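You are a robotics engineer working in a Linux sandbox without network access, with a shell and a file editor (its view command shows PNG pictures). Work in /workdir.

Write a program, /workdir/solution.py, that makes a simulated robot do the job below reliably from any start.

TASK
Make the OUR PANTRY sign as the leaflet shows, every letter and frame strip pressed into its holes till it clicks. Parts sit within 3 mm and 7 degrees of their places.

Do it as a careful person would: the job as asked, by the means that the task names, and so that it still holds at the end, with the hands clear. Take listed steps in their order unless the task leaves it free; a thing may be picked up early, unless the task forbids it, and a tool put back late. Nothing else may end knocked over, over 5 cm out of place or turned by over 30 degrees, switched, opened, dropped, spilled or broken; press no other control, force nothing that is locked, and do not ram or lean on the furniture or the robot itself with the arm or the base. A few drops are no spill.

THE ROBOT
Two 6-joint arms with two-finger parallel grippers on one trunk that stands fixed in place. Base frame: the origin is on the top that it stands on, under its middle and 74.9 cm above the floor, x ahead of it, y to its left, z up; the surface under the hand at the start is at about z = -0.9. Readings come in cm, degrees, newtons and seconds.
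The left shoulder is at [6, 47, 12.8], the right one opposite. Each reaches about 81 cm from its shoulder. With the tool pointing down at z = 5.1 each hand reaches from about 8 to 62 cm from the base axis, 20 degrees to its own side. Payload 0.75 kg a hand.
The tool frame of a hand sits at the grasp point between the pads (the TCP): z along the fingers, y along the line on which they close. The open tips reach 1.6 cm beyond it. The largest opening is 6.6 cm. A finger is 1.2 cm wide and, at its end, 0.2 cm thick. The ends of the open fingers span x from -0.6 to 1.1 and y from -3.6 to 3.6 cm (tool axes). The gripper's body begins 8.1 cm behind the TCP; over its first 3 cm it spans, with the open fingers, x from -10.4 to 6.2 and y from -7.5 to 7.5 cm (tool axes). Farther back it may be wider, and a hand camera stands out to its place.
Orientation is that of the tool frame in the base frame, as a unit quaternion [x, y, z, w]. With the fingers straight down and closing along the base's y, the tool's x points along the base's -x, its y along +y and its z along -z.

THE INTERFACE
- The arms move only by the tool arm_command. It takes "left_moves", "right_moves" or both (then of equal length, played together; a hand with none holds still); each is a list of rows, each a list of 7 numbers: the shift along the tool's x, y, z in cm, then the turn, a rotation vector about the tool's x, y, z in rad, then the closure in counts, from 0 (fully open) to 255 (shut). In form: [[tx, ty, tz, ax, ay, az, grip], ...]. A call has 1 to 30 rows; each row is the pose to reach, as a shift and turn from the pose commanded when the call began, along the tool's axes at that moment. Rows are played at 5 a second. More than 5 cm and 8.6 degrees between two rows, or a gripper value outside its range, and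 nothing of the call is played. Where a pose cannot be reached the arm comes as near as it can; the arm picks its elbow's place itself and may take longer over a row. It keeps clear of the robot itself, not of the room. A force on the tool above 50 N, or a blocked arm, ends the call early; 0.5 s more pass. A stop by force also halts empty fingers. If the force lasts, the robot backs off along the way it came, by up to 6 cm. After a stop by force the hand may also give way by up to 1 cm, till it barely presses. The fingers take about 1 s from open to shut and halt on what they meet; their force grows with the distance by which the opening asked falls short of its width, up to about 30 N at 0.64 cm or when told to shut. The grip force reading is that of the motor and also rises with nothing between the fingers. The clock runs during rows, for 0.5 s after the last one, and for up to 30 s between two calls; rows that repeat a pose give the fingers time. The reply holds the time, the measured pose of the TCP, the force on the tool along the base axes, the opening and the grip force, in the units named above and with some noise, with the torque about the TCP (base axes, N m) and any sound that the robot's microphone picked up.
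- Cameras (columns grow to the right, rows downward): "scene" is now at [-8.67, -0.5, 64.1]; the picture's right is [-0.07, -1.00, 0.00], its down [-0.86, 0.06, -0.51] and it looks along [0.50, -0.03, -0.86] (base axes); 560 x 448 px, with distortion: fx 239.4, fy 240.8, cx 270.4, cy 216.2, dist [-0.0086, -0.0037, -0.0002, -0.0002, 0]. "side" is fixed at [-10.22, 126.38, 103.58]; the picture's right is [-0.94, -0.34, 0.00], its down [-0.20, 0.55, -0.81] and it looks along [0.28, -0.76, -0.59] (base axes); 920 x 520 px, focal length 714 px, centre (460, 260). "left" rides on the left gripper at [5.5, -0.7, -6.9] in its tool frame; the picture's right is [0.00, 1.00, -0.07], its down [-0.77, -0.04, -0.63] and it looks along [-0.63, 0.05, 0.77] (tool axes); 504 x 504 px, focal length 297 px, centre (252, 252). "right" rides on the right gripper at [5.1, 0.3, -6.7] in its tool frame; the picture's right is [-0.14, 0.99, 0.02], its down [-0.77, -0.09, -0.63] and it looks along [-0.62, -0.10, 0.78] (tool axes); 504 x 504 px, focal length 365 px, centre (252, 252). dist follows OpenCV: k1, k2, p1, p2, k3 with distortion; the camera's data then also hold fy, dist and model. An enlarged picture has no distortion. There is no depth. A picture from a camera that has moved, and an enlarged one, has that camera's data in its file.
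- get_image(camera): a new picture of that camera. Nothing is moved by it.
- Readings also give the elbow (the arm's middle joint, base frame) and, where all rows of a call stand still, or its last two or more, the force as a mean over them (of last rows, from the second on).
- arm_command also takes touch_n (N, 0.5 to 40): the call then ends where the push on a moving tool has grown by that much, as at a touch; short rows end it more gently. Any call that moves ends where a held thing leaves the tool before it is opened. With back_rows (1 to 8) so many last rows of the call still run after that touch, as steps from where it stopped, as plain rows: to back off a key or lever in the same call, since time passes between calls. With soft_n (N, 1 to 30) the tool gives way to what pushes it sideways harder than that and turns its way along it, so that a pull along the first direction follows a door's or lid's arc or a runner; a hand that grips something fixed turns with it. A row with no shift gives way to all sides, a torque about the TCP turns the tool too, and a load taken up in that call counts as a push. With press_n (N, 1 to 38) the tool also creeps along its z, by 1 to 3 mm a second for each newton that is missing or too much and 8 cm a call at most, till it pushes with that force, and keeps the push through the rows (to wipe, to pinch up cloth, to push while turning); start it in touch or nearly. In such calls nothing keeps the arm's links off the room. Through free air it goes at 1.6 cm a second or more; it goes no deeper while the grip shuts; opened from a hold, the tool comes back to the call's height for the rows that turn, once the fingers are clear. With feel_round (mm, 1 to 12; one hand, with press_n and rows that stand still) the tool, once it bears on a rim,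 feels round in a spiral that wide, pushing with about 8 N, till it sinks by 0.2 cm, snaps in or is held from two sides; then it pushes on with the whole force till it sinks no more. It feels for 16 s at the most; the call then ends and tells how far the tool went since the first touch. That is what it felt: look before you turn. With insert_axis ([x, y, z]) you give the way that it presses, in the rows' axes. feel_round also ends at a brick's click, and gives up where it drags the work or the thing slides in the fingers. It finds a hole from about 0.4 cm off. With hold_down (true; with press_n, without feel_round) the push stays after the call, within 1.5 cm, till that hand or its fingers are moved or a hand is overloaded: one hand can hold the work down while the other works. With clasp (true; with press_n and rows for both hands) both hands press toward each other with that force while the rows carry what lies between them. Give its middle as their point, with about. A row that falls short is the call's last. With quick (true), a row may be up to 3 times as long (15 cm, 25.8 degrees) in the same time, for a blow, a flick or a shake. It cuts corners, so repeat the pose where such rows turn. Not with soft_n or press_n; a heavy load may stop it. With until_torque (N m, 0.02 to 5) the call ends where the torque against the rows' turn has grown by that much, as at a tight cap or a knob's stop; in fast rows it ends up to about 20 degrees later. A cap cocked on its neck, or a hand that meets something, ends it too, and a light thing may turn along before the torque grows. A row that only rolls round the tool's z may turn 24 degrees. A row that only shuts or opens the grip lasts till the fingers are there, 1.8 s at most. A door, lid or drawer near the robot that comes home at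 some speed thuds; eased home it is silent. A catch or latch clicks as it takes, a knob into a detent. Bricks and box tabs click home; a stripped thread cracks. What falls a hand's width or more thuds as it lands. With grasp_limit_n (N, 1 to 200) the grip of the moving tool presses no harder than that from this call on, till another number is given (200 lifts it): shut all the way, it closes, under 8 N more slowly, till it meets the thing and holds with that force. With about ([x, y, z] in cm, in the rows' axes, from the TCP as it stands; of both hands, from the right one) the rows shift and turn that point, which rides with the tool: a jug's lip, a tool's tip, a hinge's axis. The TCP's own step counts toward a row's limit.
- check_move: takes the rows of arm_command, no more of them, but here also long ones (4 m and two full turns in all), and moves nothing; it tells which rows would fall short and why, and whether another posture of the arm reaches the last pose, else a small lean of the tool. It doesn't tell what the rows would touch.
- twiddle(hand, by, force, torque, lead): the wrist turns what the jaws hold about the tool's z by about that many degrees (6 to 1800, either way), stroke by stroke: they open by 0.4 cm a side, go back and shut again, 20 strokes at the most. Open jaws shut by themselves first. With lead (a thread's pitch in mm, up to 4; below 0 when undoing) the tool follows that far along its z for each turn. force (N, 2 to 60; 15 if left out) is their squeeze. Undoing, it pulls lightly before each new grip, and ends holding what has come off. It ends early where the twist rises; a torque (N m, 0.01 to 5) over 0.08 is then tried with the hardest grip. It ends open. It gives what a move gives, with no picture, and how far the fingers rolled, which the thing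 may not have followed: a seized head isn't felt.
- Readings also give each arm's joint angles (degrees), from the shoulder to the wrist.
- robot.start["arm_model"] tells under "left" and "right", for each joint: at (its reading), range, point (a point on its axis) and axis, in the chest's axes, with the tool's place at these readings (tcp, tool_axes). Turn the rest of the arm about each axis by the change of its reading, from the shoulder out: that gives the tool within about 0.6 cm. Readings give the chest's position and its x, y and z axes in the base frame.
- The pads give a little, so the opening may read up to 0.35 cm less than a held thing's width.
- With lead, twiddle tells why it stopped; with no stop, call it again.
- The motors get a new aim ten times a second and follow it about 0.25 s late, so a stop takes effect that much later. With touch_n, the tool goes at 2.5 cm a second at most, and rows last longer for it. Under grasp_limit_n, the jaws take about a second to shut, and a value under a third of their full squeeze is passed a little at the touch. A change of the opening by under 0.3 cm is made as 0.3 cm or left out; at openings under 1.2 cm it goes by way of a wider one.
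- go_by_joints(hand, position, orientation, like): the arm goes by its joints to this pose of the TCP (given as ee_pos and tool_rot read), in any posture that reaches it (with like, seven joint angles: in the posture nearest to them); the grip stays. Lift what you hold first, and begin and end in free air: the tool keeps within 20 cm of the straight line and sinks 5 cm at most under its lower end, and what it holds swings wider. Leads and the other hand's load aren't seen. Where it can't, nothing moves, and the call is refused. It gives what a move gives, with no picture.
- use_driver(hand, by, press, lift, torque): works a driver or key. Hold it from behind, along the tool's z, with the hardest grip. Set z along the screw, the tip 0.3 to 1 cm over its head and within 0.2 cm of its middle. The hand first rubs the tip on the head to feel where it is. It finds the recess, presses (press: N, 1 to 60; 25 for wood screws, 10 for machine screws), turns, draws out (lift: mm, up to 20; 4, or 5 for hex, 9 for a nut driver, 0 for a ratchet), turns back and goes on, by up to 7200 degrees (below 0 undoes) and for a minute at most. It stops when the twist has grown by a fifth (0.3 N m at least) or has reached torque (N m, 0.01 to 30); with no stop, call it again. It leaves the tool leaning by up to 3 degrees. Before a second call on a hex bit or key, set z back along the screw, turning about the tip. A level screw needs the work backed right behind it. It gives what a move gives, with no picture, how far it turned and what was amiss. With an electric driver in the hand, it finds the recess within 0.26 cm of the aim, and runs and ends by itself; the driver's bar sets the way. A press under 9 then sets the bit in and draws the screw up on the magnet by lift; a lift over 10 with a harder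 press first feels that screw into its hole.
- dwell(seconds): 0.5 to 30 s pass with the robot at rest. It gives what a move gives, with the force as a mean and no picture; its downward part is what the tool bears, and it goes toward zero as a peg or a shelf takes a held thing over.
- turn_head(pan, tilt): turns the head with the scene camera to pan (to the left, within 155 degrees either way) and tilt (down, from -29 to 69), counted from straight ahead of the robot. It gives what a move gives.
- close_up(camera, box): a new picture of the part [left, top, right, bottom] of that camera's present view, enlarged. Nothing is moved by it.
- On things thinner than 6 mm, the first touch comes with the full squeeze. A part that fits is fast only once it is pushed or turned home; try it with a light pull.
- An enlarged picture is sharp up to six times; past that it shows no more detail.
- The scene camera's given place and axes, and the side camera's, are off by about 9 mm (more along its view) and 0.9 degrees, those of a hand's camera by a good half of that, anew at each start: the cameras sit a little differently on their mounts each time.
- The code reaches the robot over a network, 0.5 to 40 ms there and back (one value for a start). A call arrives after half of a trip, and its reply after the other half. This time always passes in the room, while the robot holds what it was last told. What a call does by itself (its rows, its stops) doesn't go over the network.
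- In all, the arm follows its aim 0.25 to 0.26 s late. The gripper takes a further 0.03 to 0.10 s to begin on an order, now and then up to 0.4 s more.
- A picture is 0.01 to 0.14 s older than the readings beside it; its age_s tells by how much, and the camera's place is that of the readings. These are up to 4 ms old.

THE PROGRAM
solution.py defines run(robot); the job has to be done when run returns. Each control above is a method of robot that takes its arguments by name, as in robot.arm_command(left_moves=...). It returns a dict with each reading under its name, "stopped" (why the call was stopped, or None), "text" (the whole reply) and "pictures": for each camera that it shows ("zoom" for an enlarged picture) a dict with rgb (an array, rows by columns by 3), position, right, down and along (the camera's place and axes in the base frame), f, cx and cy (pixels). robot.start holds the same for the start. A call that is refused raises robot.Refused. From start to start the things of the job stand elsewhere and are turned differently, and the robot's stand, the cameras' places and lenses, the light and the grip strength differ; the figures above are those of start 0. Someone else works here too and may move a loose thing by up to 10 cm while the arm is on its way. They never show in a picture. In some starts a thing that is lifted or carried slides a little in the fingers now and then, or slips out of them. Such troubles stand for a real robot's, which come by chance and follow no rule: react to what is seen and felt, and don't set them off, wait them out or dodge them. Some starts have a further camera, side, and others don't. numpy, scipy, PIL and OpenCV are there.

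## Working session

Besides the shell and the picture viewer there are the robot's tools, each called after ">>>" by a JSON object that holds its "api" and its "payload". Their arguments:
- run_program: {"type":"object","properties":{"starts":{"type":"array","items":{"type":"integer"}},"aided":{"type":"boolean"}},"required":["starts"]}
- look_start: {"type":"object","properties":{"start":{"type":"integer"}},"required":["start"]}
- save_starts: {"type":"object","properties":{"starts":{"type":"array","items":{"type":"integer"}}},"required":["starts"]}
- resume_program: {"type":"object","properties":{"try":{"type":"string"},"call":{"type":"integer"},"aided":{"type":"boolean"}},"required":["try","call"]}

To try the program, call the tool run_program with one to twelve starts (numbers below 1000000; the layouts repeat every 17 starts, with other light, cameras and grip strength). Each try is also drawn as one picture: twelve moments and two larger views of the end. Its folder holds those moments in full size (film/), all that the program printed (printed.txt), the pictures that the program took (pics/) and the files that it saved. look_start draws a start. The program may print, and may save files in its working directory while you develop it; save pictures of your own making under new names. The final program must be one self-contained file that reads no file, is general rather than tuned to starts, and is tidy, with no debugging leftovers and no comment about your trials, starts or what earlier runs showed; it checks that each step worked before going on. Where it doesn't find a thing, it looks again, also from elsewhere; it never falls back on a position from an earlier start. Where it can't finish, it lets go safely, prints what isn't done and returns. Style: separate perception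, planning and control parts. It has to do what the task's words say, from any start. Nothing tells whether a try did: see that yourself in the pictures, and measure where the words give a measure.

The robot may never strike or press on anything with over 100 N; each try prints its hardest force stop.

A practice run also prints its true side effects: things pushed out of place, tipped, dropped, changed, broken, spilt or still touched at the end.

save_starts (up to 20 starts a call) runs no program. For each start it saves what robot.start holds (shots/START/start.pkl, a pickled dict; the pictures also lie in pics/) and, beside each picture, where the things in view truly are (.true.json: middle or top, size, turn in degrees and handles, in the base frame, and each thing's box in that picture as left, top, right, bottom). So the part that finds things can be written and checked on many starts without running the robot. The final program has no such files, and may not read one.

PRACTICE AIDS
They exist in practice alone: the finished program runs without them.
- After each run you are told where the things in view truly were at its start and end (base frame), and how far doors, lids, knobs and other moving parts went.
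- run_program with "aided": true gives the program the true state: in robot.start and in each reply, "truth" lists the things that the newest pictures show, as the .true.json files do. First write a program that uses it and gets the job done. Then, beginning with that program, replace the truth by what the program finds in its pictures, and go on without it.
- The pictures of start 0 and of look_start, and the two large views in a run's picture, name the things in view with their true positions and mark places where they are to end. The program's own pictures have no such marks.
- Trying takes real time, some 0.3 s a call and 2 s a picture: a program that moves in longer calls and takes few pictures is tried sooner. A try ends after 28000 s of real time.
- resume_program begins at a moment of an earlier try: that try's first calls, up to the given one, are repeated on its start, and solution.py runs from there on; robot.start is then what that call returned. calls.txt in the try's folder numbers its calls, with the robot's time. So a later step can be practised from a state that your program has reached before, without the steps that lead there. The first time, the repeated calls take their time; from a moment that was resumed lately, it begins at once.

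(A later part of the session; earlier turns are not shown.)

>>> {"api": "run_program", "payload": {"starts": [138,139,140,141,142,155,156,157,158,159,164,170]}}

```text
start 138: the program ran to its end; ended at 762 s after 495 calls; force stops 0; side effects: none; picture: runs/030_start138/film.png
truly, at the start (base frame, cm): sign board middle [35.2, -6.9, 0.5], turned -82.0 degrees; o-shaped letter middle [33.1, 26.2, 1.5], turned 100.0 degrees; u-shaped letter middle [24.8, 30.2, 1.5], turned -80.0 degrees; r-shaped letter middle [40.5, 27.6, 1.5], turned -80.0 degrees; p-shaped letter middle [32.1, 31.6, 1.5], turned -80.0 degrees; a-shaped letter middle [26.7, 19.6, 1.5], turned -80.0 degrees; n-shaped letter middle [39.5, 32.9, 1.5], turned 101.0 degrees; t-shaped letter middle [34.1, 21.0, 1.5], turned -80.0 degrees; r-shaped letter middle [25.7, 24.9, 1.5], turned -80.0 degrees; y-shaped letter middle [41.5, 22.3, 1.5], turned -80.0 degrees; long frame strip middle [38.4, -29.5, 1.7], turned -174.0 degrees; long frame strip middle [39.2, -37.6, 1.7], turned -174.0 degrees; short frame strip middle [38.8, -33.5, 1.7], turned 96.0 degrees; short frame strip middle [39.6, -41.6, 1.7], turned 96.0 degrees; letter board middle [33.1, 26.2, 0.6], turned -80.0 degrees; pantry sign leaflet middle [59.8, 5.3, 13.2], turned -82.0 degrees
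truly, at the end (base frame, cm): sign board middle [35.2, -7.0, 0.5], turned -82.0 degrees; o-shaped letter middle [38.1, -2.0, 1.4], turned 98.0 degrees; u-shaped letter middle [38.7, -6.5, 1.4], turned -82.0 degrees; r-shaped letter middle [32.7, -14.2, 1.4], turned -82.0 degrees; p-shaped letter middle [30.2, 3.7, 1.4], turned -82.0 degrees; a-shaped letter middle [30.9, -0.8, 1.4], turned -82.0 degrees; n-shaped letter middle [31.5, -5.3, 1.4], turned 98.0 degrees; t-shaped letter middle [32.1, -9.7, 1.4], turned -82.0 degrees; r-shaped letter middle [39.3, -11.1, 1.4], turned -82.0 degrees; y-shaped letter middle [33.3, -18.7, 1.4], turned -82.0 degrees; long frame strip middle [26.5, -8.2, 1.6], turned -82.0 degrees; long frame strip middle [44.0, -5.8, 1.6], turned -82.0 degrees; short frame strip middle [33.2, 8.2, 1.6], turned 98.0 degrees; short frame strip middle [37.3, -22.2, 1.6], turned 98.0 degrees; striped tea towel middle [23.3, -85.1, 2.3], its own corners [[35.1, -90.8, 1.5], [22.7, -79.6, 0.6], [26.5, -78.7, 1.6], [16.4, -97.1, 0.6]], 29% lying open; frame board middle [38.9, -35.6, 0.6], turned -84.0 degrees
The sign is complete.

start 139: the program ran to its end; ended at 755 s after 502 calls; force stops 0; side effects: none; picture: runs/030_start139/film.png
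truly, at the start (base frame, cm): sign board middle [30.7, -0.6, 0.1], turned 173.0 degrees; o-shaped letter middle [35.6, 29.3, 1.1], turned -92.0 degrees; u-shaped letter middle [28.4, 35.0, 1.1], turned -92.0 degrees; r-shaped letter middle [43.1, 28.9, 1.1], turned -92.0 degrees; p-shaped letter middle [35.8, 34.7, 1.1], turned -93.0 degrees; a-shaped letter middle [27.9, 24.2, 1.1], turned -92.0 degrees; n-shaped letter middle [43.3, 34.4, 1.1], turned 88.0 degrees; t-shaped letter middle [35.4, 23.9, 1.1], turned -92.0 degrees; r-shaped letter middle [28.2, 29.6, 1.1], turned -92.0 degrees; y-shaped letter middle [42.9, 23.6, 1.1], turned -92.0 degrees; long frame strip middle [21.4, -20.9, 1.3], turned 179.0 degrees; long frame strip middle [21.2, -28.9, 1.3], turned 179.0 degrees; short frame strip middle [21.3, -24.9, 1.3], turned 89.0 degrees; short frame strip middle [21.1, -33.0, 1.3], turned 89.0 degrees; letter board middle [35.6, 29.3, 0.2], turned -92.0 degrees; pantry sign leaflet middle [59.0, -5.5, 12.8], turned -99.0 degrees
truly, at the end (base frame, cm): sign board middle [30.8, -0.4, 0.1], turned 172.0 degrees; o-shaped letter middle [34.9, -4.5, 1.1], turned 172.0 degrees; u-shaped letter middle [30.4, -3.9, 1.1], turned 172.0 degrees; r-shaped letter middle [24.6, 3.9, 1.1], turned 172.0 degrees; p-shaped letter middle [42.5, 1.5, 1.1], turned 172.0 degrees; a-shaped letter middle [38.0, 2.1, 1.1], turned 172.0 degrees; n-shaped letter middle [33.6, 2.7, 1.1], turned 172.0 degrees; t-shaped letter middle [29.1, 3.3, 1.1], turned 172.0 degrees; r-shaped letter middle [25.8, -3.3, 1.1], turned 173.0 degrees; y-shaped letter middle [20.2, 4.5, 1.1], turned 172.0 degrees; long frame strip middle [32.0, 8.3, 1.2], turned 172.0 degrees; long frame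 strip middle [29.7, -9.2, 1.2], turned 172.0 degrees; short frame strip middle [46.0, -2.5, 1.2], turned 172.0 degrees; short frame strip middle [15.7, 1.6, 1.2], turned 172.0 degrees; letter board middle [35.5, 29.4, 0.2], turned -92.0 degrees; frame board middle [21.3, -26.9, 0.2], turned -91.0 degrees
The sign is complete.

start 140: the program ran to its end; ended at 757 s after 508 calls; force stops 0; side effects: none; picture: runs/030_start140/film.png
truly, at the start (base frame, cm): sign board middle [28.2, -5.1, 0.3], turned -94.0 degrees; o-shaped letter middle [40.2, 24.4, 1.4], turned -104.0 degrees; u-shaped letter middle [33.6, 32.2, 1.4], turned -104.0 degrees; r-shaped letter middle [48.2, 22.4, 1.4], turned -104.0 degrees; p-shaped letter middle [41.6, 30.2, 1.4], turned -104.0 degrees; a-shaped letter middle [30.8, 20.6, 1.4], turned -104.0 degrees; n-shaped letter middle [49.7, 28.3, 1.4], turned 76.0 degrees; t-shaped letter middle [38.8, 18.6, 1.4], turned -104.0 degrees; r-shaped letter middle [32.2, 26.3, 1.4], turned -104.0 degrees; y-shaped letter middle [46.9, 16.7, 1.4], turned -104.0 degrees; long frame strip middle [36.3, -27.7, 1.7], turned -172.0 degrees; long frame strip middle [37.5, -36.5, 1.7], turned -172.0 degrees; short frame strip middle [36.9, -32.1, 1.7], turned 98.0 degrees; short frame strip middle [38.1, -41.0, 1.7], turned 98.0 degrees; letter board middle [40.2, 24.4, 0.4], turned -104.0 degrees; frame board middle [37.2, -34.3, 0.4], turned -82.0 degrees
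truly, at the end (base frame, cm): sign board middle [28.2, -5.1, 0.3], turned -94.0 degrees; o-shaped letter middle [32.5, -0.3, 1.4], turned -95.0 degrees; u-shaped letter middle [32.1, -5.4, 1.4], turned -94.0 degrees; r-shaped letter middle [23.8, -12.3, 1.4], turned -94.0 degrees; p-shaped letter middle [25.3, 7.6, 1.4], turned -94.0 degrees; a-shaped letter middle [24.9, 2.6, 1.4], turned -94.0 degrees; n-shaped letter middle [24.5, -2.4, 1.4], turned 85.0 degrees; t-shaped letter middle [24.2, -7.3, 1.4], turned -94.0 degrees; r-shaped letter middle [31.7, -10.5, 1.4], turned -94.0 degrees; y-shaped letter middle [23.4, -17.3, 1.4], turned -94.0 degrees; long frame strip middle [38.0, -5.8, 1.6], turned -94.0 degrees; long frame strip middle [18.5, -4.4, 1.6], turned -94.0 degrees; short frame strip middle [29.5, 11.8, 1.6], turned 86.0 degrees; short frame strip middle [27.0, -22.1, 1.6], turned 86.0 degrees; frame board middle [37.2, -34.3, 0.4], turned -82.0 degrees; striped tea towel middle [6.5, -80.1, 2.1], its own corners [[16.9, -88.0, 1.3], [7.0, -74.5, 0.3], [11.0, -74.5, 1.4], [-2.8, -90.4, 0.3]], 29% lying open
The sign is complete.

start 141: the program ran to its end; ended at 677 s after 430 calls; force stops 0; side effects: none; picture: runs/030_start141/film.png
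truly, at the start (base frame, cm): sign board middle [30.2, -0.5, 0.2], turned 90.0 degrees; o-shaped letter middle [33.9, 32.9, 1.3], turned 93.0 degrees; u-shaped letter middle [25.3, 38.4, 1.3], turned -87.0 degrees; r-shaped letter middle [42.1, 33.4, 1.3], turned -87.0 degrees; p-shaped letter middle [33.5, 38.9, 1.3], turned -87.0 degrees; a-shaped letter middle [25.9, 26.5, 1.3], turned -87.0 degrees; n-shaped letter middle [41.7, 39.4, 1.3], turned 93.0 degrees; t-shaped letter middle [34.2, 27.0, 1.3], turned -87.0 degrees; r-shaped letter middle [25.6, 32.4, 1.3], turned -87.0 degrees; y-shaped letter middle [42.4, 27.5, 1.3], turned -87.0 degrees; long frame strip middle [33.9, -22.8, 1.5], turned 177.0 degrees; long frame strip middle [33.4, -31.7, 1.5], turned 177.0 degrees; short frame strip middle [33.7, -27.3, 1.5], turned 87.0 degrees; short frame strip middle [33.2, -36.1, 1.5], turned 87.0 degrees; pantry sign leaflet middle [62.2, 0.9, 12.8], turned -92.0 degrees; letter board middle [33.8, 32.9, 0.3], turned -87.0 degrees
truly, at the end (base frame, cm): sign board middle [30.1, -0.5, 0.2], turned 90.0 degrees; o-shaped letter middle [26.3, -5.5, 1.2], turned 90.0 degrees; u-shaped letter middle [26.3, -0.5, 1.2], turned 90.0 degrees; r-shaped letter middle [26.3, 4.6, 1.2], turned 90.0 degrees; p-shaped letter middle [34.0, -12.9, 1.2], turned 90.0 degrees; a-shaped letter middle [34.0, -7.9, 1.2], turned 90.0 degrees; n-shaped letter middle [34.0, -3.0, 1.2], turned 90.0 degrees; t-shaped letter middle [34.0, 2.0, 1.2], turned 90.0 degrees; r-shaped letter middle [34.0, 7.0, 1.2], turned 90.0 degrees; y-shaped letter middle [34.0, 11.9, 1.2], turned 90.0 degrees; long frame strip middle [20.4, -0.5, 1.4], turned -90.0 degrees; long frame strip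 middle [39.9, -0.5, 1.4], turned -90.0 degrees; short frame strip middle [30.2, 16.4, 1.4], turned 90.0 degrees; short frame strip middle [30.1, -17.4, 1.4], turned 90.0 degrees; striped tea towel middle [7.6, -76.0, 2.0], its own corners [[18.2, -83.5, 1.2], [7.9, -70.4, 0.2], [11.8, -70.2, 1.2], [-1.3, -86.6, 0.2]], 29% lying open; letter board middle [33.7, 33.0, 0.3], turned -87.0 degrees
The sign is complete.

start 142: the program ran to its end; ended at 814 s after 530 calls; force stops 0; side effects: none; picture: runs/030_start142/film.png
truly, at the start (base frame, cm): sign board middle [37.3, -3.0, 0.0], turned -84.0 degrees; o-shaped letter middle [34.0, 24.7, 1.0], turned 99.0 degrees; u-shaped letter middle [25.7, 28.5, 1.0], turned -79.0 degrees; r-shaped letter middle [41.3, 26.1, 1.0], turned -79.0 degrees; p-shaped letter middle [33.0, 30.0, 1.0], turned -79.0 degrees; a-shaped letter middle [27.8, 18.1, 1.0], turned -79.0 degrees; n-shaped letter middle [40.2, 31.4, 1.0], turned 101.0 degrees; t-shaped letter middle [35.1, 19.6, 1.0], turned -79.0 degrees; r-shaped letter middle [26.8, 23.3, 1.0], turned -79.0 degrees; y-shaped letter middle [42.3, 21.0, 1.0], turned -79.0 degrees; long frame strip middle [29.1, -27.1, 1.1], turned -176.0 degrees; long frame strip middle [34.5, -39.0, 1.2], turned 168.0 degrees; short frame strip middle [35.4, -35.1, 1.2], turned 78.0 degrees; short frame strip middle [33.7, -42.9, 1.2], turned 78.0 degrees; letter board middle [34.0, 24.7, 0.0], turned -79.0 degrees; pantry sign leaflet middle [59.9, 1.2, 12.6], turned -91.0 degrees
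truly, at the end (base frame, cm): sign board middle [37.3, -2.8, 0.0], turned -84.0 degrees; o-shaped letter middle [40.2, 2.1, 0.9], turned 96.0 degrees; u-shaped letter middle [40.7, -2.4, 0.9], turned -83.0 degrees; r-shaped letter middle [34.6, -9.9, 0.9], turned -84.0 degrees; p-shaped letter middle [32.6, 7.9, 0.9], turned -84.0 degrees; a-shaped letter middle [33.1, 3.4, 0.9], turned -84.0 degrees; n-shaped letter middle [33.6, -1.0, 0.9], turned 96.0 degrees; t-shaped letter middle [34.1, -5.4, 0.9], turned -84.0 degrees; r-shaped letter middle [41.2, -7.0, 0.9], turned -83.0 degrees; y-shaped letter middle [35.1, -14.3, 0.9], turned -83.0 degrees; long frame strip middle [45.9, -1.9, 1.1], turned -84.0 degrees; long frame strip middle [28.6, -3.8, 1.1], turned 96.0 degrees; short frame strip middle [35.6, 12.2, 1.1], turned 96.0 degrees; short frame strip middle [38.9, -17.9, 1.1], turned 96.0 degrees; frame board middle [35.0, -37.0, 0.0], turned -102.0 degrees; striped tea towel middle [11.1, -84.2, 1.8], its own corners [[22.1, -91.2, 1.0], [11.1, -78.6, 0.1], [15.0, -78.2, 1.1], [2.8, -95.3, 0.1]], 29% lying open
The sign is complete.

start 155: the program ran to its end; ended at 711 s after 461 calls; force stops 0; side effects: none; picture: runs/030_start155/film.png
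truly, at the start (base frame, cm): sign board middle [35.2, -7.0, 0.5], turned -82.0 degrees; o-shaped letter middle [33.1, 26.2, 1.5], turned 100.0 degrees; u-shaped letter middle [24.8, 30.2, 1.5], turned -80.0 degrees; r-shaped letter middle [40.5, 27.5, 1.5], turned -80.0 degrees; p-shaped letter middle [32.1, 31.5, 1.5], turned -80.0 degrees; a-shaped letter middle [26.7, 19.6, 1.5], turned -80.0 degrees; n-shaped letter middle [39.5, 32.9, 1.5], turned 100.0 degrees; t-shaped letter middle [34.1, 20.9, 1.5], turned -80.0 degrees; r-shaped letter middle [25.7, 24.8, 1.5], turned -80.0 degrees; y-shaped letter middle [41.5, 22.3, 1.5], turned -80.0 degrees; long frame strip middle [38.4, -29.5, 1.7], turned -174.0 degrees; long frame strip middle [39.2, -37.6, 1.7], turned -174.0 degrees; short frame strip middle [38.8, -33.6, 1.7], turned 96.0 degrees; short frame strip middle [39.6, -41.6, 1.7], turned 96.0 degrees; letter board middle [33.1, 26.2, 0.6], turned -80.0 degrees; pantry sign leaflet middle [59.8, 5.3, 13.2], turned -82.0 degrees
truly, at the end (base frame, cm): sign board middle [35.1, -6.8, 0.5], turned -82.0 degrees; o-shaped letter middle [37.9, -1.8, 1.4], turned 98.0 degrees; u-shaped letter middle [38.6, -6.3, 1.4], turned -81.0 degrees; r-shaped letter middle [32.6, -14.0, 1.4], turned -81.0 degrees; p-shaped letter middle [30.0, 3.8, 1.4], turned -82.0 degrees; a-shaped letter middle [30.7, -0.6, 1.4], turned -82.0 degrees; n-shaped letter middle [31.3, -5.1, 1.4], turned 98.0 degrees; t-shaped letter middle [32.0, -9.6, 1.4], turned -82.0 degrees; r-shaped letter middle [39.2, -10.9, 1.4], turned -82.0 degrees; y-shaped letter middle [33.3, -18.5, 1.4], turned -81.0 degrees; long frame strip middle [26.4, -8.1, 1.6], turned -82.0 degrees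; long frame strip middle [43.9, -5.5, 1.6], turned -82.0 degrees; short frame strip middle [32.9, 8.4, 1.6], turned 98.0 degrees; short frame strip middle [37.3, -22.0, 1.6], turned 98.0 degrees; striped tea towel middle [23.3, -85.2, 2.3], its own corners [[35.0, -90.8, 1.5], [22.7, -79.6, 0.6], [26.5, -78.8, 1.6], [16.3, -97.1, 0.6]], 29% lying open; frame board middle [38.9, -35.6, 0.6], turned -84.0 degrees
The sign is complete.

start 156: the program ran to its end; ended at 1048 s after 681 calls; force stops 0; side effects: none; picture: runs/030_start156/film.png
truly, at the start (base frame, cm): sign board middle [30.7, -0.6, 0.1], turned 173.0 degrees; o-shaped letter middle [35.6, 29.3, 1.1], turned -92.0 degrees; u-shaped letter middle [28.4, 35.0, 1.1], turned -92.0 degrees; r-shaped letter middle [43.1, 28.9, 1.1], turned -92.0 degrees; p-shaped letter middle [35.8, 34.7, 1.1], turned -93.0 degrees; a-shaped letter middle [27.9, 24.2, 1.1], turned -92.0 degrees; n-shaped letter middle [43.3, 34.4, 1.1], turned 88.0 degrees; t-shaped letter middle [35.4, 23.9, 1.1], turned -92.0 degrees; r-shaped letter middle [28.2, 29.6, 1.1], turned -92.0 degrees; y-shaped letter middle [42.9, 23.6, 1.1], turned -92.0 degrees; long frame strip middle [21.4, -20.9, 1.3], turned 179.0 degrees; long frame strip middle [21.2, -28.9, 1.3], turned 179.0 degrees; short frame strip middle [21.3, -24.9, 1.3], turned 89.0 degrees; short frame strip middle [21.1, -33.0, 1.3], turned 89.0 degrees; pantry sign leaflet middle [59.0, -5.5, 12.8], turned -99.0 degrees; letter board middle [35.6, 29.3, 0.2], turned -92.0 degrees
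truly, at the end (base frame, cm): sign board middle [31.3, -1.3, 0.1], turned 171.0 degrees; o-shaped letter middle [35.3, -5.5, 1.1], turned 171.0 degrees; u-shaped letter middle [30.8, -4.8, 1.1], turned 171.0 degrees; r-shaped letter middle [25.1, 3.2, 1.0], turned 171.0 degrees; p-shaped letter middle [43.0, 0.5, 1.1], turned 171.0 degrees; a-shaped letter middle [38.5, 1.1, 1.1], turned 171.0 degrees; n-shaped letter middle [34.1, 1.8, 1.1], turned 172.0 degrees; t-shaped letter middle [29.6, 2.5, 1.1], turned 171.0 degrees; r-shaped letter middle [26.2, -4.1, 1.1], turned 172.0 degrees; y-shaped letter middle [20.7, 3.8, 1.1], turned 172.0 degrees; long frame strip middle [32.6, 7.4, 1.2], turned 171.0 degrees; long frame strip middle [30.0, -10.0, 1.2], turned 171.0 degrees; short frame strip middle [46.5, -3.6, 1.2], turned 171.0 degrees; short frame strip middle [16.2, 1.0, 1.2], turned 171.0 degrees; striped tea towel middle [-0.4, -74.6, 2.0], its own corners [[9.7, -82.9, 1.1], [0.3, -69.1, 0.2], [4.2, -69.1, 1.2], [-10.0, -84.6, 0.2]], 29% lying open; letter board middle [35.6, 29.3, 0.2], turned -92.0 degrees
Setback: the pegs of the long strip do not find their holes
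Setback: the left arm stopped: stopped in row 7 (left hand): the held thing left the tool; the commanded pose is now the measured one
Setback: the left arm stopped: stopped in row 10 (left hand): the held thing left the tool; the commanded pose is now the measured one
The sign is complete.

start 157: the program ran to its end; ended at 923 s after 535 calls; force stops 0; side effects: none; picture: runs/030_start157/film.png
truly, at the start (base frame, cm): sign board middle [28.2, -5.1, 0.3], turned -94.0 degrees; o-shaped letter middle [40.2, 24.4, 1.4], turned -104.0 degrees; u-shaped letter middle [33.6, 32.2, 1.4], turned -104.0 degrees; r-shaped letter middle [48.2, 22.4, 1.4], turned -104.0 degrees; p-shaped letter middle [41.6, 30.2, 1.4], turned -104.0 degrees; a-shaped letter middle [30.8, 20.6, 1.4], turned -104.0 degrees; n-shaped letter middle [49.7, 28.3, 1.4], turned 76.0 degrees; t-shaped letter middle [38.8, 18.7, 1.4], turned -104.0 degrees; r-shaped letter middle [32.2, 26.4, 1.4], turned -104.0 degrees; y-shaped letter middle [46.9, 16.7, 1.4], turned -104.0 degrees; long frame strip middle [36.3, -27.7, 1.7], turned -172.0 degrees; long frame strip middle [37.5, -36.5, 1.7], turned -172.0 degrees; short frame strip middle [36.9, -32.1, 1.7], turned 98.0 degrees; short frame strip middle [38.1, -41.0, 1.7], turned 98.0 degrees; letter board middle [40.2, 24.4, 0.4], turned -104.0 degrees; frame board middle [37.2, -34.3, 0.4], turned -82.0 degrees
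truly, at the end (base frame, cm): sign board middle [28.2, -5.2, 0.3], turned -94.0 degrees; o-shaped letter middle [32.4, -0.4, 1.4], turned -94.0 degrees; u-shaped letter middle [32.1, -5.5, 1.4], turned -94.0 degrees; r-shaped letter middle [23.8, -12.4, 1.4], turned -94.0 degrees; p-shaped letter middle [25.2, 7.5, 1.4], turned -94.0 degrees; a-shaped letter middle [24.8, 2.5, 1.4], turned -94.0 degrees; n-shaped letter middle [24.5, -2.5, 1.4], turned 86.0 degrees; t-shaped letter middle [24.2, -7.5, 1.4], turned -94.0 degrees; r-shaped letter middle [31.7, -10.6, 1.4], turned -94.0 degrees; y-shaped letter middle [23.5, -17.4, 1.4], turned -94.0 degrees; long frame strip middle [37.9, -5.9, 1.6], turned -94.0 degrees; long frame strip middle [18.5, -4.6, 1.6], turned -94.0 degrees; short frame strip middle [29.3, 11.7, 1.6], turned 87.0 degrees; short frame strip middle [27.1, -22.2, 1.6], turned 86.0 degrees; frame board middle [37.2, -34.3, 0.4], turned -82.0 degrees; striped tea towel middle [6.5, -80.1, 2.1], its own corners [[16.9, -88.0, 1.3], [7.1, -74.5, 0.3], [11.0, -74.5, 1.4], [-2.7, -90.4, 0.3]], 29% lying open
Setback: the left arm stopped: stopped in row 12 (left hand): the held thing left the tool; the commanded pose is now the measured one
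Setback: the right arm stopped: stopped in row 6 (right hand): the held thing left the tool; the commanded pose is now the measured one
The sign is complete.

start 158: the program ran to its end; ended at 723 s after 470 calls; force stops 0; side effects: none; picture: runs/030_start158/film.png
truly, at the start (base frame, cm): sign board middle [30.2, -0.5, 0.2], turned 90.0 degrees; o-shaped letter middle [33.9, 32.9, 1.3], turned 93.0 degrees; u-shaped letter middle [25.3, 38.4, 1.3], turned -87.0 degrees; r-shaped letter middle [42.1, 33.4, 1.3], turned -87.0 degrees; p-shaped letter middle [33.5, 38.9, 1.3], turned -87.0 degrees; a-shaped letter middle [25.9, 26.5, 1.3], turned -87.0 degrees; n-shaped letter middle [41.7, 39.4, 1.3], turned 93.0 degrees; t-shaped letter middle [34.2, 27.0, 1.3], turned -87.0 degrees; r-shaped letter middle [25.6, 32.4, 1.3], turned -87.0 degrees; y-shaped letter middle [42.4, 27.5, 1.3], turned -87.0 degrees; long frame strip middle [33.9, -22.8, 1.5], turned 177.0 degrees; long frame strip middle [33.4, -31.7, 1.5], turned 177.0 degrees; short frame strip middle [33.7, -27.3, 1.5], turned 87.0 degrees; short frame strip middle [33.2, -36.1, 1.5], turned 87.0 degrees; letter board middle [33.8, 32.9, 0.3], turned -87.0 degrees; pantry sign leaflet middle [62.2, 0.9, 12.8], turned -92.0 degrees
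truly, at the end (base frame, cm): sign board middle [30.2, -0.5, 0.2], turned 90.0 degrees; o-shaped letter middle [26.3, -5.5, 1.2], turned 90.0 degrees; u-shaped letter middle [26.3, -0.5, 1.2], turned 90.0 degrees; r-shaped letter middle [26.3, 4.6, 1.2], turned 90.0 degrees; p-shaped letter middle [34.0, -12.9, 1.2], turned 90.0 degrees; a-shaped letter middle [34.0, -7.9, 1.2], turned 90.0 degrees; n-shaped letter middle [34.0, -3.0, 1.2], turned 90.0 degrees; t-shaped letter middle [34.0, 2.0, 1.2], turned 90.0 degrees; r-shaped letter middle [34.0, 7.0, 1.2], turned 90.0 degrees; y-shaped letter middle [34.0, 12.0, 1.2], turned 90.0 degrees; long frame strip middle [20.4, -0.4, 1.4], turned -90.0 degrees; long frame strip middle [39.9, -0.5, 1.4], turned -90.0 degrees; short frame strip middle [30.2, 16.5, 1.4], turned 90.0 degrees; short frame strip middle [30.1, -17.4, 1.4], turned 90.0 degrees; striped tea towel middle [7.6, -76.0, 2.0], its own corners [[18.2, -83.5, 1.2], [7.9, -70.4, 0.2], [11.8, -70.2, 1.2], [-1.3, -86.6, 0.2]], 29% lying open; letter board middle [33.7, 33.0, 0.3], turned -87.0 degrees
The sign is complete.

start 159: the program ran to its end; ended at 839 s after 552 calls; force stops 0; side effects: none; picture: runs/030_start159/film.png
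truly, at the start (base frame, cm): sign board middle [37.3, -3.0, 0.0], turned -84.0 degrees; o-shaped letter middle [34.0, 24.7, 1.0], turned 100.0 degrees; u-shaped letter middle [25.7, 28.5, 1.0], turned -79.0 degrees; r-shaped letter middle [41.3, 26.1, 1.0], turned -79.0 degrees; p-shaped letter middle [33.0, 30.0, 1.0], turned -79.0 degrees; a-shaped letter middle [27.8, 18.1, 1.0], turned -79.0 degrees; n-shaped letter middle [40.2, 31.4, 1.0], turned 101.0 degrees; t-shaped letter middle [35.1, 19.6, 1.0], turned -79.0 degrees; r-shaped letter middle [26.8, 23.3, 1.0], turned -79.0 degrees; y-shaped letter middle [42.3, 21.0, 1.0], turned -79.0 degrees; long frame strip middle [29.1, -27.1, 1.1], turned -176.0 degrees; long frame strip middle [34.5, -39.0, 1.2], turned 168.0 degrees; short frame strip middle [35.4, -35.1, 1.2], turned 78.0 degrees; short frame strip middle [33.7, -42.9, 1.2], turned 78.0 degrees; letter board middle [34.0, 24.7, 0.0], turned -79.0 degrees; pantry sign leaflet middle [59.9, 1.2, 12.6], turned -91.0 degrees
truly, at the end (base frame, cm): sign board middle [37.2, -3.1, 0.0], turned -83.0 degrees; o-shaped letter middle [40.1, 1.8, 0.9], turned 97.0 degrees; u-shaped letter middle [40.7, -2.7, 0.9], turned -83.0 degrees; r-shaped letter middle [34.6, -10.2, 0.9], turned -83.0 degrees; p-shaped letter middle [32.4, 7.5, 0.9], turned -83.0 degrees; a-shaped letter middle [33.0, 3.1, 0.9], turned -83.0 degrees; n-shaped letter middle [33.5, -1.4, 0.9], turned 97.0 degrees; t-shaped letter middle [34.1, -5.8, 0.9], turned -83.0 degrees; r-shaped letter middle [41.2, -7.2, 0.9], turned -84.0 degrees; y-shaped letter middle [35.1, -14.6, 0.9], turned -82.0 degrees; long frame strip middle [45.9, -2.1, 1.1], turned -83.0 degrees; long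 frame strip middle [28.6, -4.2, 1.1], turned 97.0 degrees; short frame strip middle [35.4, 11.9, 1.1], turned 97.0 degrees; short frame strip middle [39.1, -18.2, 1.1], turned 97.0 degrees; frame board middle [34.9, -37.0, 0.0], turned -102.0 degrees; letter board middle [33.9, 24.7, 0.0], turned -79.0 degrees
The sign is complete.

start 164: the program ran to its end; ended at 865 s after 543 calls; force stops 0; side effects: none; picture: runs/030_start164/film.png
truly, at the start (base frame, cm): sign board middle [29.2, -6.6, 0.3], turned -30.0 degrees; o-shaped letter middle [33.6, 23.1, 1.3], turned 95.0 degrees; u-shaped letter middle [26.0, 27.7, 1.3], turned -85.0 degrees; r-shaped letter middle [40.9, 23.6, 1.3], turned -85.0 degrees; p-shaped letter middle [33.2, 28.3, 1.3], turned -86.0 degrees; a-shaped letter middle [26.8, 17.3, 1.3], turned -85.0 degrees; n-shaped letter middle [40.5, 28.9, 1.3], turned 94.0 degrees; t-shaped letter middle [34.1, 17.9, 1.3], turned -85.0 degrees; r-shaped letter middle [26.4, 22.5, 1.3], turned -85.0 degrees; y-shaped letter middle [41.3, 18.5, 1.3], turned -85.0 degrees; long frame strip middle [38.4, -32.8, 1.5], turned -179.0 degrees; long frame strip middle [38.6, -40.6, 1.5], turned -179.0 degrees; short frame strip middle [39.0, -25.9, 0.5], turned -82.0 degrees; short frame strip middle [38.7, -44.5, 1.5], turned 91.0 degrees; pantry sign leaflet middle [60.1, -5.5, 13.0], turned -86.0 degrees; letter board middle [33.6, 23.1, 0.4], turned -85.0 degrees
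truly, at the end (base frame, cm): sign board middle [29.1, -6.6, 0.3], turned -30.0 degrees; o-shaped letter middle [26.9, -1.5, 1.2], turned 150.0 degrees; u-shaped letter middle [30.8, -3.7, 1.2], turned -29.0 degrees; r-shaped letter middle [33.2, -12.9, 1.2], turned -30.0 degrees; p-shaped letter middle [17.9, -4.2, 1.2], turned -30.0 degrees; a-shaped letter middle [21.7, -6.3, 1.2], turned -30.0 degrees; n-shaped letter middle [25.6, -8.5, 1.2], turned 150.0 degrees; t-shaped letter middle [29.4, -10.7, 1.2], turned -30.0 degrees; r-shaped letter middle [34.7, -5.9, 1.2], turned -29.0 degrees; y-shaped letter middle [37.0, -15.0, 1.2], turned -29.0 degrees; long frame strip middle [24.9, -14.1, 1.4], turned 150.0 degrees; long frame strip middle [33.4, 0.8, 1.4], turned 150.0 degrees; short frame strip middle [16.2, 0.7, 1.4], turned -30.0 degrees; short frame strip middle [42.1, -14.0, 1.4], turned 150.0 degrees; frame board middle [38.6, -38.6, 0.4], turned -89.0 degrees; striped tea towel middle [11.3, -85.6, 2.2], its own corners [[22.4, -92.5, 1.4], [11.3, -80.1, 0.4], [15.2, -79.6, 1.5], [3.2, -96.8, 0.4]], 29% lying open
The sign is complete.

start 170: the program ran to its end; ended at 822 s after 535 calls; force stops 0; side effects: none; picture: runs/030_start170/film.png
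truly, at the start (base frame, cm): sign board middle [36.4, -2.7, -0.3], turned 178.0 degrees; o-shaped letter middle [38.0, 27.7, 0.7], turned 95.0 degrees; u-shaped letter middle [30.1, 32.4, 0.7], turned -85.0 degrees; r-shaped letter middle [45.4, 28.3, 0.7], turned -85.0 degrees; p-shaped letter middle [37.5, 33.1, 0.7], turned -85.0 degrees; a-shaped letter middle [31.0, 21.7, 0.7], turned -85.0 degrees; n-shaped letter middle [45.0, 33.7, 0.7], turned 95.0 degrees; t-shaped letter middle [38.1, 20.2, 0.7], turned -6.0 degrees; r-shaped letter middle [30.6, 27.1, 0.7], turned -85.0 degrees; y-shaped letter middle [45.9, 23.0, 0.7], turned -85.0 degrees; long frame strip middle [34.8, -28.8, 0.9], turned 179.0 degrees; long frame strip middle [34.7, -36.8, 0.9], turned 179.0 degrees; short frame strip middle [34.7, -32.8, 0.9], turned 89.0 degrees; short frame strip middle [34.6, -40.9, 0.9], turned -90.0 degrees; letter board middle [38.0, 27.7, -0.2], turned -85.0 degrees; frame board middle [34.7, -34.8, -0.2], turned -91.0 degrees
truly, at the end (base frame, cm): sign board middle [36.5, -2.8, -0.3], turned 178.0 degrees; o-shaped letter middle [41.0, -6.4, 0.7], turned -2.0 degrees; u-shaped letter middle [36.4, -6.2, 0.7], turned 179.0 degrees; r-shaped letter middle [29.9, 0.9, 0.7], turned 178.0 degrees; p-shaped letter middle [47.8, 0.4, 0.7], turned 178.0 degrees; a-shaped letter middle [43.3, 0.5, 0.7], turned 179.0 degrees; n-shaped letter middle [38.9, 0.7, 0.7], turned 178.0 degrees; t-shaped letter middle [34.4, 0.8, 0.7], turned 178.0 degrees; r-shaped letter middle [31.8, -6.1, 0.7], turned 178.0 degrees; y-shaped letter middle [25.4, 1.1, 0.7], turned 179.0 degrees; long frame strip middle [36.8, 6.0, 0.9], turned 178.0 degrees; long frame strip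 middle [36.2, -11.5, 0.9], turned 178.0 degrees; short frame strip middle [21.2, -2.3, 0.9], turned 178.0 degrees; short frame strip middle [51.8, -3.2, 0.9], turned -2.0 degrees; striped tea towel middle [12.4, -81.7, 1.6], its own corners [[23.2, -88.9, 0.7], [12.5, -76.1, -0.2], [16.4, -75.8, 0.8], [3.8, -92.6, -0.2]], 29% lying open; frame board middle [34.7, -34.8, -0.2], turned -91.0 degrees
The sign is complete.
```

```bash
cd /workdir && python3 - <<'EOF'
import re
t=open('dev/ends029.py').read()
E='''E={
138:"35.2 -7.0 0.5 -82;38.1 -2.0 1.4 98;38.7 -6.5 1.4 -82;32.7 -14.2 1.4 -82;30.2 3.7 1.4 -82;30.9 -0.8 1.4 -82;31.5 -5.3 1.4 98;32.1 -9.7 1.4 -82;39.3 -11.1 1.4 -82;33.3 -18.7 1.4 -82;26.5 -8.2 1.6 -82;44.0 -5.8 1.6 -82;33.2 8.2 1.6 98;37.3 -22.2 1.6 98",
139:"30.8 -0.4 0.1 172;34.9 -4.5 1.1 172;30.4 -3.9 1.1 172;24.6 3.9 1.1 172;42.5 1.5 1.1 172;38.0 2.1 1.1 172;33.6 2.7 1.1 172;29.1 3.3 1.1 172;25.8 -3.3 1.1 173;20.2 4.5 1.1 172;32.0 8.3 1.2 172;29.7 -9.2 1.2 172;46.0 -2.5 1.2 172;15.7 1.6 1.2 172",
140:"28.2 -5.1 0.3 -94;32.5 -0.3 1.4 -95;32.1 -5.4 1.4 -94;23.8 -12.3 1.4 -94;25.3 7.6 1.4 -94;24.9 2.6 1.4 -94;24.5 -2.4 1.4 85;24.2 -7.3 1.4 -94;31.7 -10.5 1.4 -94;23.4 -17.3 1.4 -94;38.0 -5.8 1.6 -94;18.5 -4.4 1.6 -94;29.5 11.8 1.6 86;27.0 -22.1 1.6 86",
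141:"30.1 -0.5 0.2 90;26.3 -5.5 1.2 90;26.3 -0.5 1.2 90;26.3 4.6 1.2 90;34.0 -12.9 1.2 90;34.0 -7.9 1.2 90;34.0 -3.0 1.2 90;34.0 2.0 1.2 90;34.0 7.0 1.2 90;34.0 11.9 1.2 90;20.4 -0.5 1.4 -90;39.9 -0.5 1.4 -90;30.2 16.4 1.4 90;30.1 -17.4 1.4 90",
142:"37.3 -2.8 0.0 -84;40.2 2.1 0.9 96;40.7 -2.4 0.9 -83;34.6 -9.9 0.9 -84;32.6 7.9 0.9 -84;33.1 3.4 0.9 -84;33.6 -1.0 0.9 96;34.1 -5.4 0.9 -84;41.2 -7.0 0.9 -83;35.1 -14.3 0.9 -83;45.9 -1.9 1.1 -84;28.6 -3.8 1.1 96;35.6 12.2 1.1 96;38.9 -17.9 1.1 96",
155:"35.1 -6.8 0.5 -82;37.9 -1.8 1.4 98;38.6 -6.3 1.4 -81;32.6 -14.0 1.4 -81;30.0 3.8 1.4 -82;30.7 -0.6 1.4 -82;31.3 -5.1 1.4 98;32.0 -9.6 1.4 -82;39.2 -10.9 1.4 -82;33.3 -18.5 1.4 -81;26.4 -8.1 1.6 -82;43.9 -5.5 1.6 -82;32.9 8.4 1.6 98;37.3 -22.0 1.6 98",
156:"31.3 -1.3 0.1 171;35.3 -5.5 1.1 171;30.8 -4.8 1.1 171;25.1 3.2 1.0 171;43.0 0.5 1.1 171;38.5 1.1 1.1 171;34.1 1.8 1.1 172;29.6 2.5 1.1 171;26.2 -4.1 1.1 172;20.7 3.8 1.1 172;32.6 7.4 1.2 171;30.0 -10.0 1.2 171;46.5 -3.6 1.2 171;16.2 1.0 1.2 171",
157:"28.2 -5.2 0.3 -94;32.4 -0.4 1.4 -94;32.1 -5.5 1.4 -94;23.8 -12.4 1.4 -94;25.2 7.5 1.4 -94;24.8 2.5 1.4 -94;24.5 -2.5 1.4 86;24.2 -7.5 1.4 -94;31.7 -10.6 1.4 -94;23.5 -17.4 1.4 -94;37.9 -5.9 1.6 -94;18.5 -4.6 1.6 -94;29.3 11.7 1.6 87;27.1 -22.2 1.6 86",
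158:"30.2 -0.5 0.2 90;26.3 -5.5 1.2 90;26.3 -0.5 1.2 90;26.3 4.6 1.2 90;34.0 -12.9 1.2 90;34.0 -7.9 1.2 90;34.0 -3.0 1.2 90;34.0 2.0 1.2 90;34.0 7.0 1.2 90;34.0 12.0 1.2 90;20.4 -0.4 1.4 -90;39.9 -0.5 1.4 -90;30.2 16.5 1.4 90;30.1 -17.4 1.4 90",
159:"37.2 -3.1 0.0 -83;40.1 1.8 0.9 97;40.7 -2.7 0.9 -83;34.6 -10.2 0.9 -83;32.4 7.5 0.9 -83;33.0 3.1 0.9 -83;33.5 -1.4 0.9 97;34.1 -5.8 0.9 -83;41.2 -7.2 0.9 -84;35.1 -14.6 0.9 -82;45.9 -2.1 1.1 -83;28.6 -4.2 1.1 97;35.4 11.9 1.1 97;39.1 -18.2 1.1 97",
164:"29.1 -6.6 0.3 -30;26.9 -1.5 1.2 150;30.8 -3.7 1.2 -29;33.2 -12.9 1.2 -30;17.9 -4.2 1.2 -30;21.7 -6.3 1.2 -30;25.6 -8.5 1.2 150;29.4 -10.7 1.2 -30;34.7 -5.9 1.2 -29;37.0 -15.0 1.2 -29;24.9 -14.1 1.4 150;33.4 0.8 1.4 150;16.2 0.7 1.4 -30;42.1 -14.0 1.4 150",
170:"36.5 -2.8 -0.3 178;41.0 -6.4 0.7 -2;36.4 -6.2 0.7 179;29.9 0.9 0.7 178;47.8 0.4 0.7 178;43.3 0.5 0.7 179;38.9 0.7 0.7 178;34.4 0.8 0.7 178;31.8 -6.1 0.7 178;25.4 1.1 0.7 179;36.8 6.0 0.9 178;36.2 -11.5 0.9 178;21.2 -2.3 0.9 178;51.8 -3.2 0.9 -2"}
'''
open('dev/ends030.py','w').write(re.sub(r'E=\{.*?"\}\n',lambda m:E,t,flags=re.S))
import glob,cv2,numpy as np
ims=[]
for d in sorted(glob.glob('/workdir/runs/029_*')+glob.glob('/workdir/runs/030_*')):
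    im=cv2.imread(sorted(glob.glob(d+'/film/*'))[-1]); h,w=im.shape[:2]
    im=cv2.resize(im[int(h*.2):int(h*.8),int(w*.22):int(w*.82)],(300,240))
    cv2.putText(im,d[-3:],(4,20),0,0.7,(0,0,255),2); ims.append(im)
cv2.imwrite('dev/ends_v8.jpg',np.vstack([np.hstack(ims[i:i+6]) for i in range(0,24,6)]))
EOF
python3 dev/ends030.py; cmp solution.py runs/030_start170/solution.py && cmp solution.py runs/029_start126/solution.py && echo same file
grep -nE "open\(|truth|DEBUG|pickle|imwrite|np\.(load|save)|print\(" solution.py; grep -niE "#.*(trial|start [0-9]|run [0-9]|earlier)" solution.py
```

```text
138 slots 13 scale 0.959 worst xy mm 1.0 worst deg 0.0 dz letters {0.9} strips {1.1}
139 slots 13 scale 0.957 worst xy mm 1.8 worst deg 1.0 dz letters {1.0} strips {1.1}
140 slots 13 scale 1.063 worst xy mm 1.3 worst deg 1.0 dz letters {1.1} strips {1.3}
141 slots 13 scale 1.057 worst xy mm 0.8 worst deg 0.0 dz letters {1.0} strips {1.2}
142 slots 13 scale 0.948 worst xy mm 0.9 worst deg 1.0 dz letters {0.9} strips {1.1}
155 slots 13 scale 0.960 worst xy mm 1.3 worst deg 1.0 dz letters {0.9} strips {1.1}
156 slots 13 scale 0.959 worst xy mm 0.9 worst deg 1.0 dz letters {0.9, 1.0} strips {1.1}
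157 slots 13 scale 1.062 worst xy mm 1.4 worst deg 1.0 dz letters {1.1} strips {1.3}
158 slots 13 scale 1.059 worst xy mm 1.2 worst deg 0.0 dz letters {1.0} strips {1.2}
159 slots 13 scale 0.948 worst xy mm 1.4 worst deg 1.0 dz letters {0.9} strips {1.1}
164 slots 13 scale 0.933 worst xy mm 1.4 worst deg 1.0 dz letters {0.9} strips {1.1}
170 slots 13 scale 0.956 worst xy mm 0.9 worst deg 1.0 dz letters {1.0} strips {1.2}
same file
1991:        print('Not done: ' + ', '.join(left) if left else 'The sign is complete.')
2002:                print(f'Setback: {setback}')
2183:                self.reopen(slot)
2185:    def reopen(self, slot):
2202:            self.reopen(slot)
2394:            self.reopen(slot)
```

View /workdir/runs/030_start156/film.png

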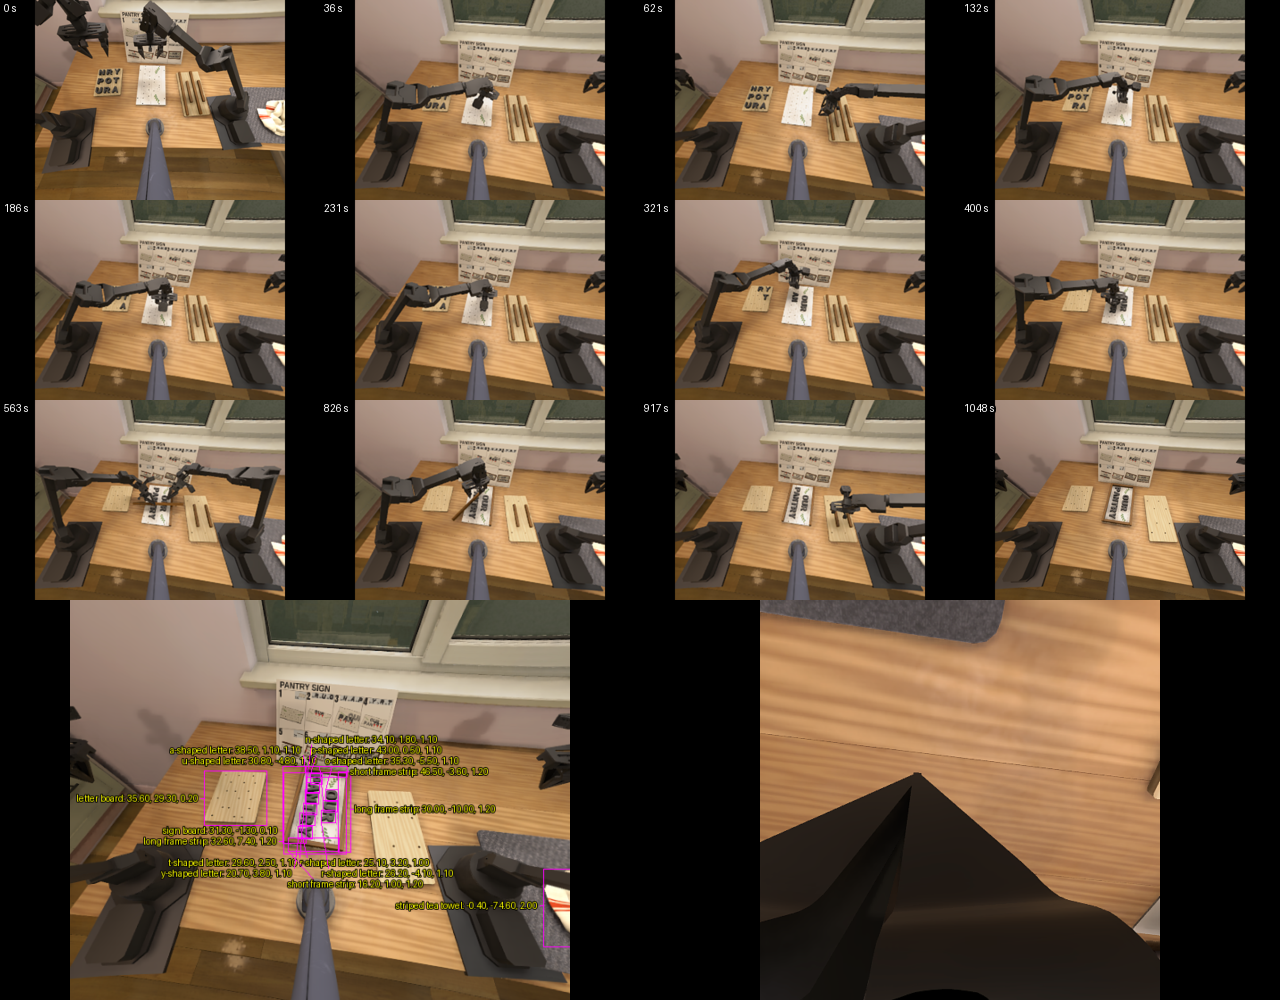

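View /workdir/dev/ends_v8.jpg

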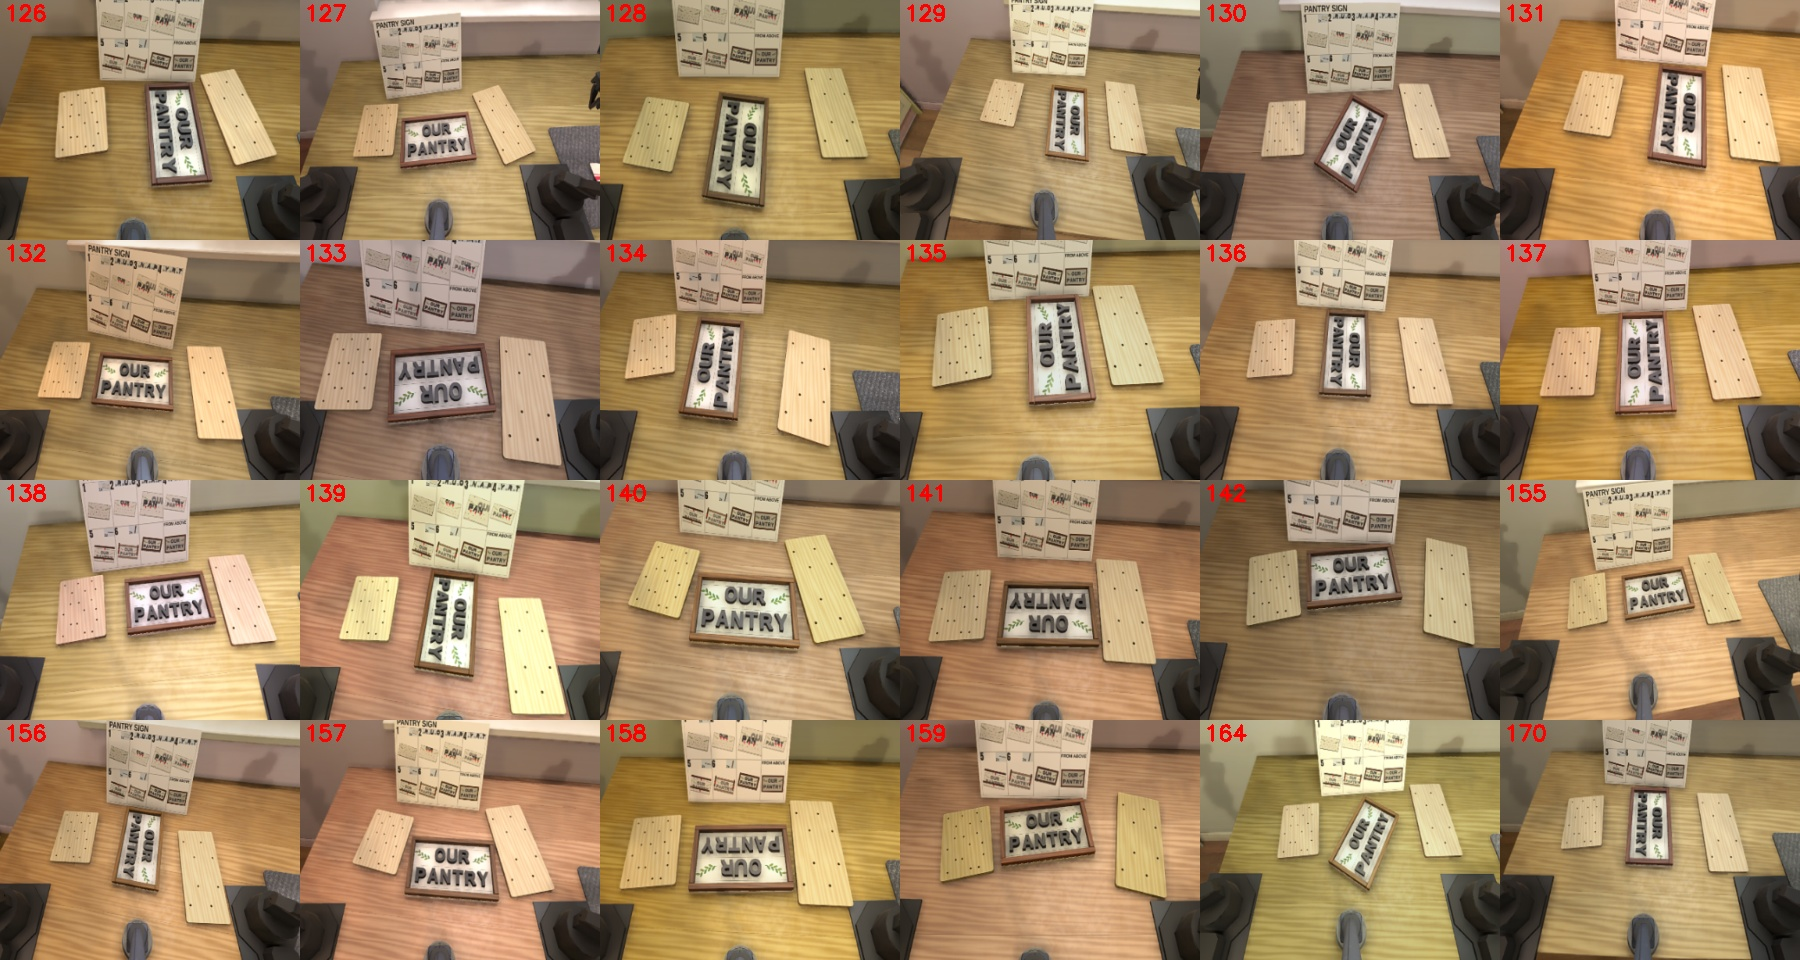

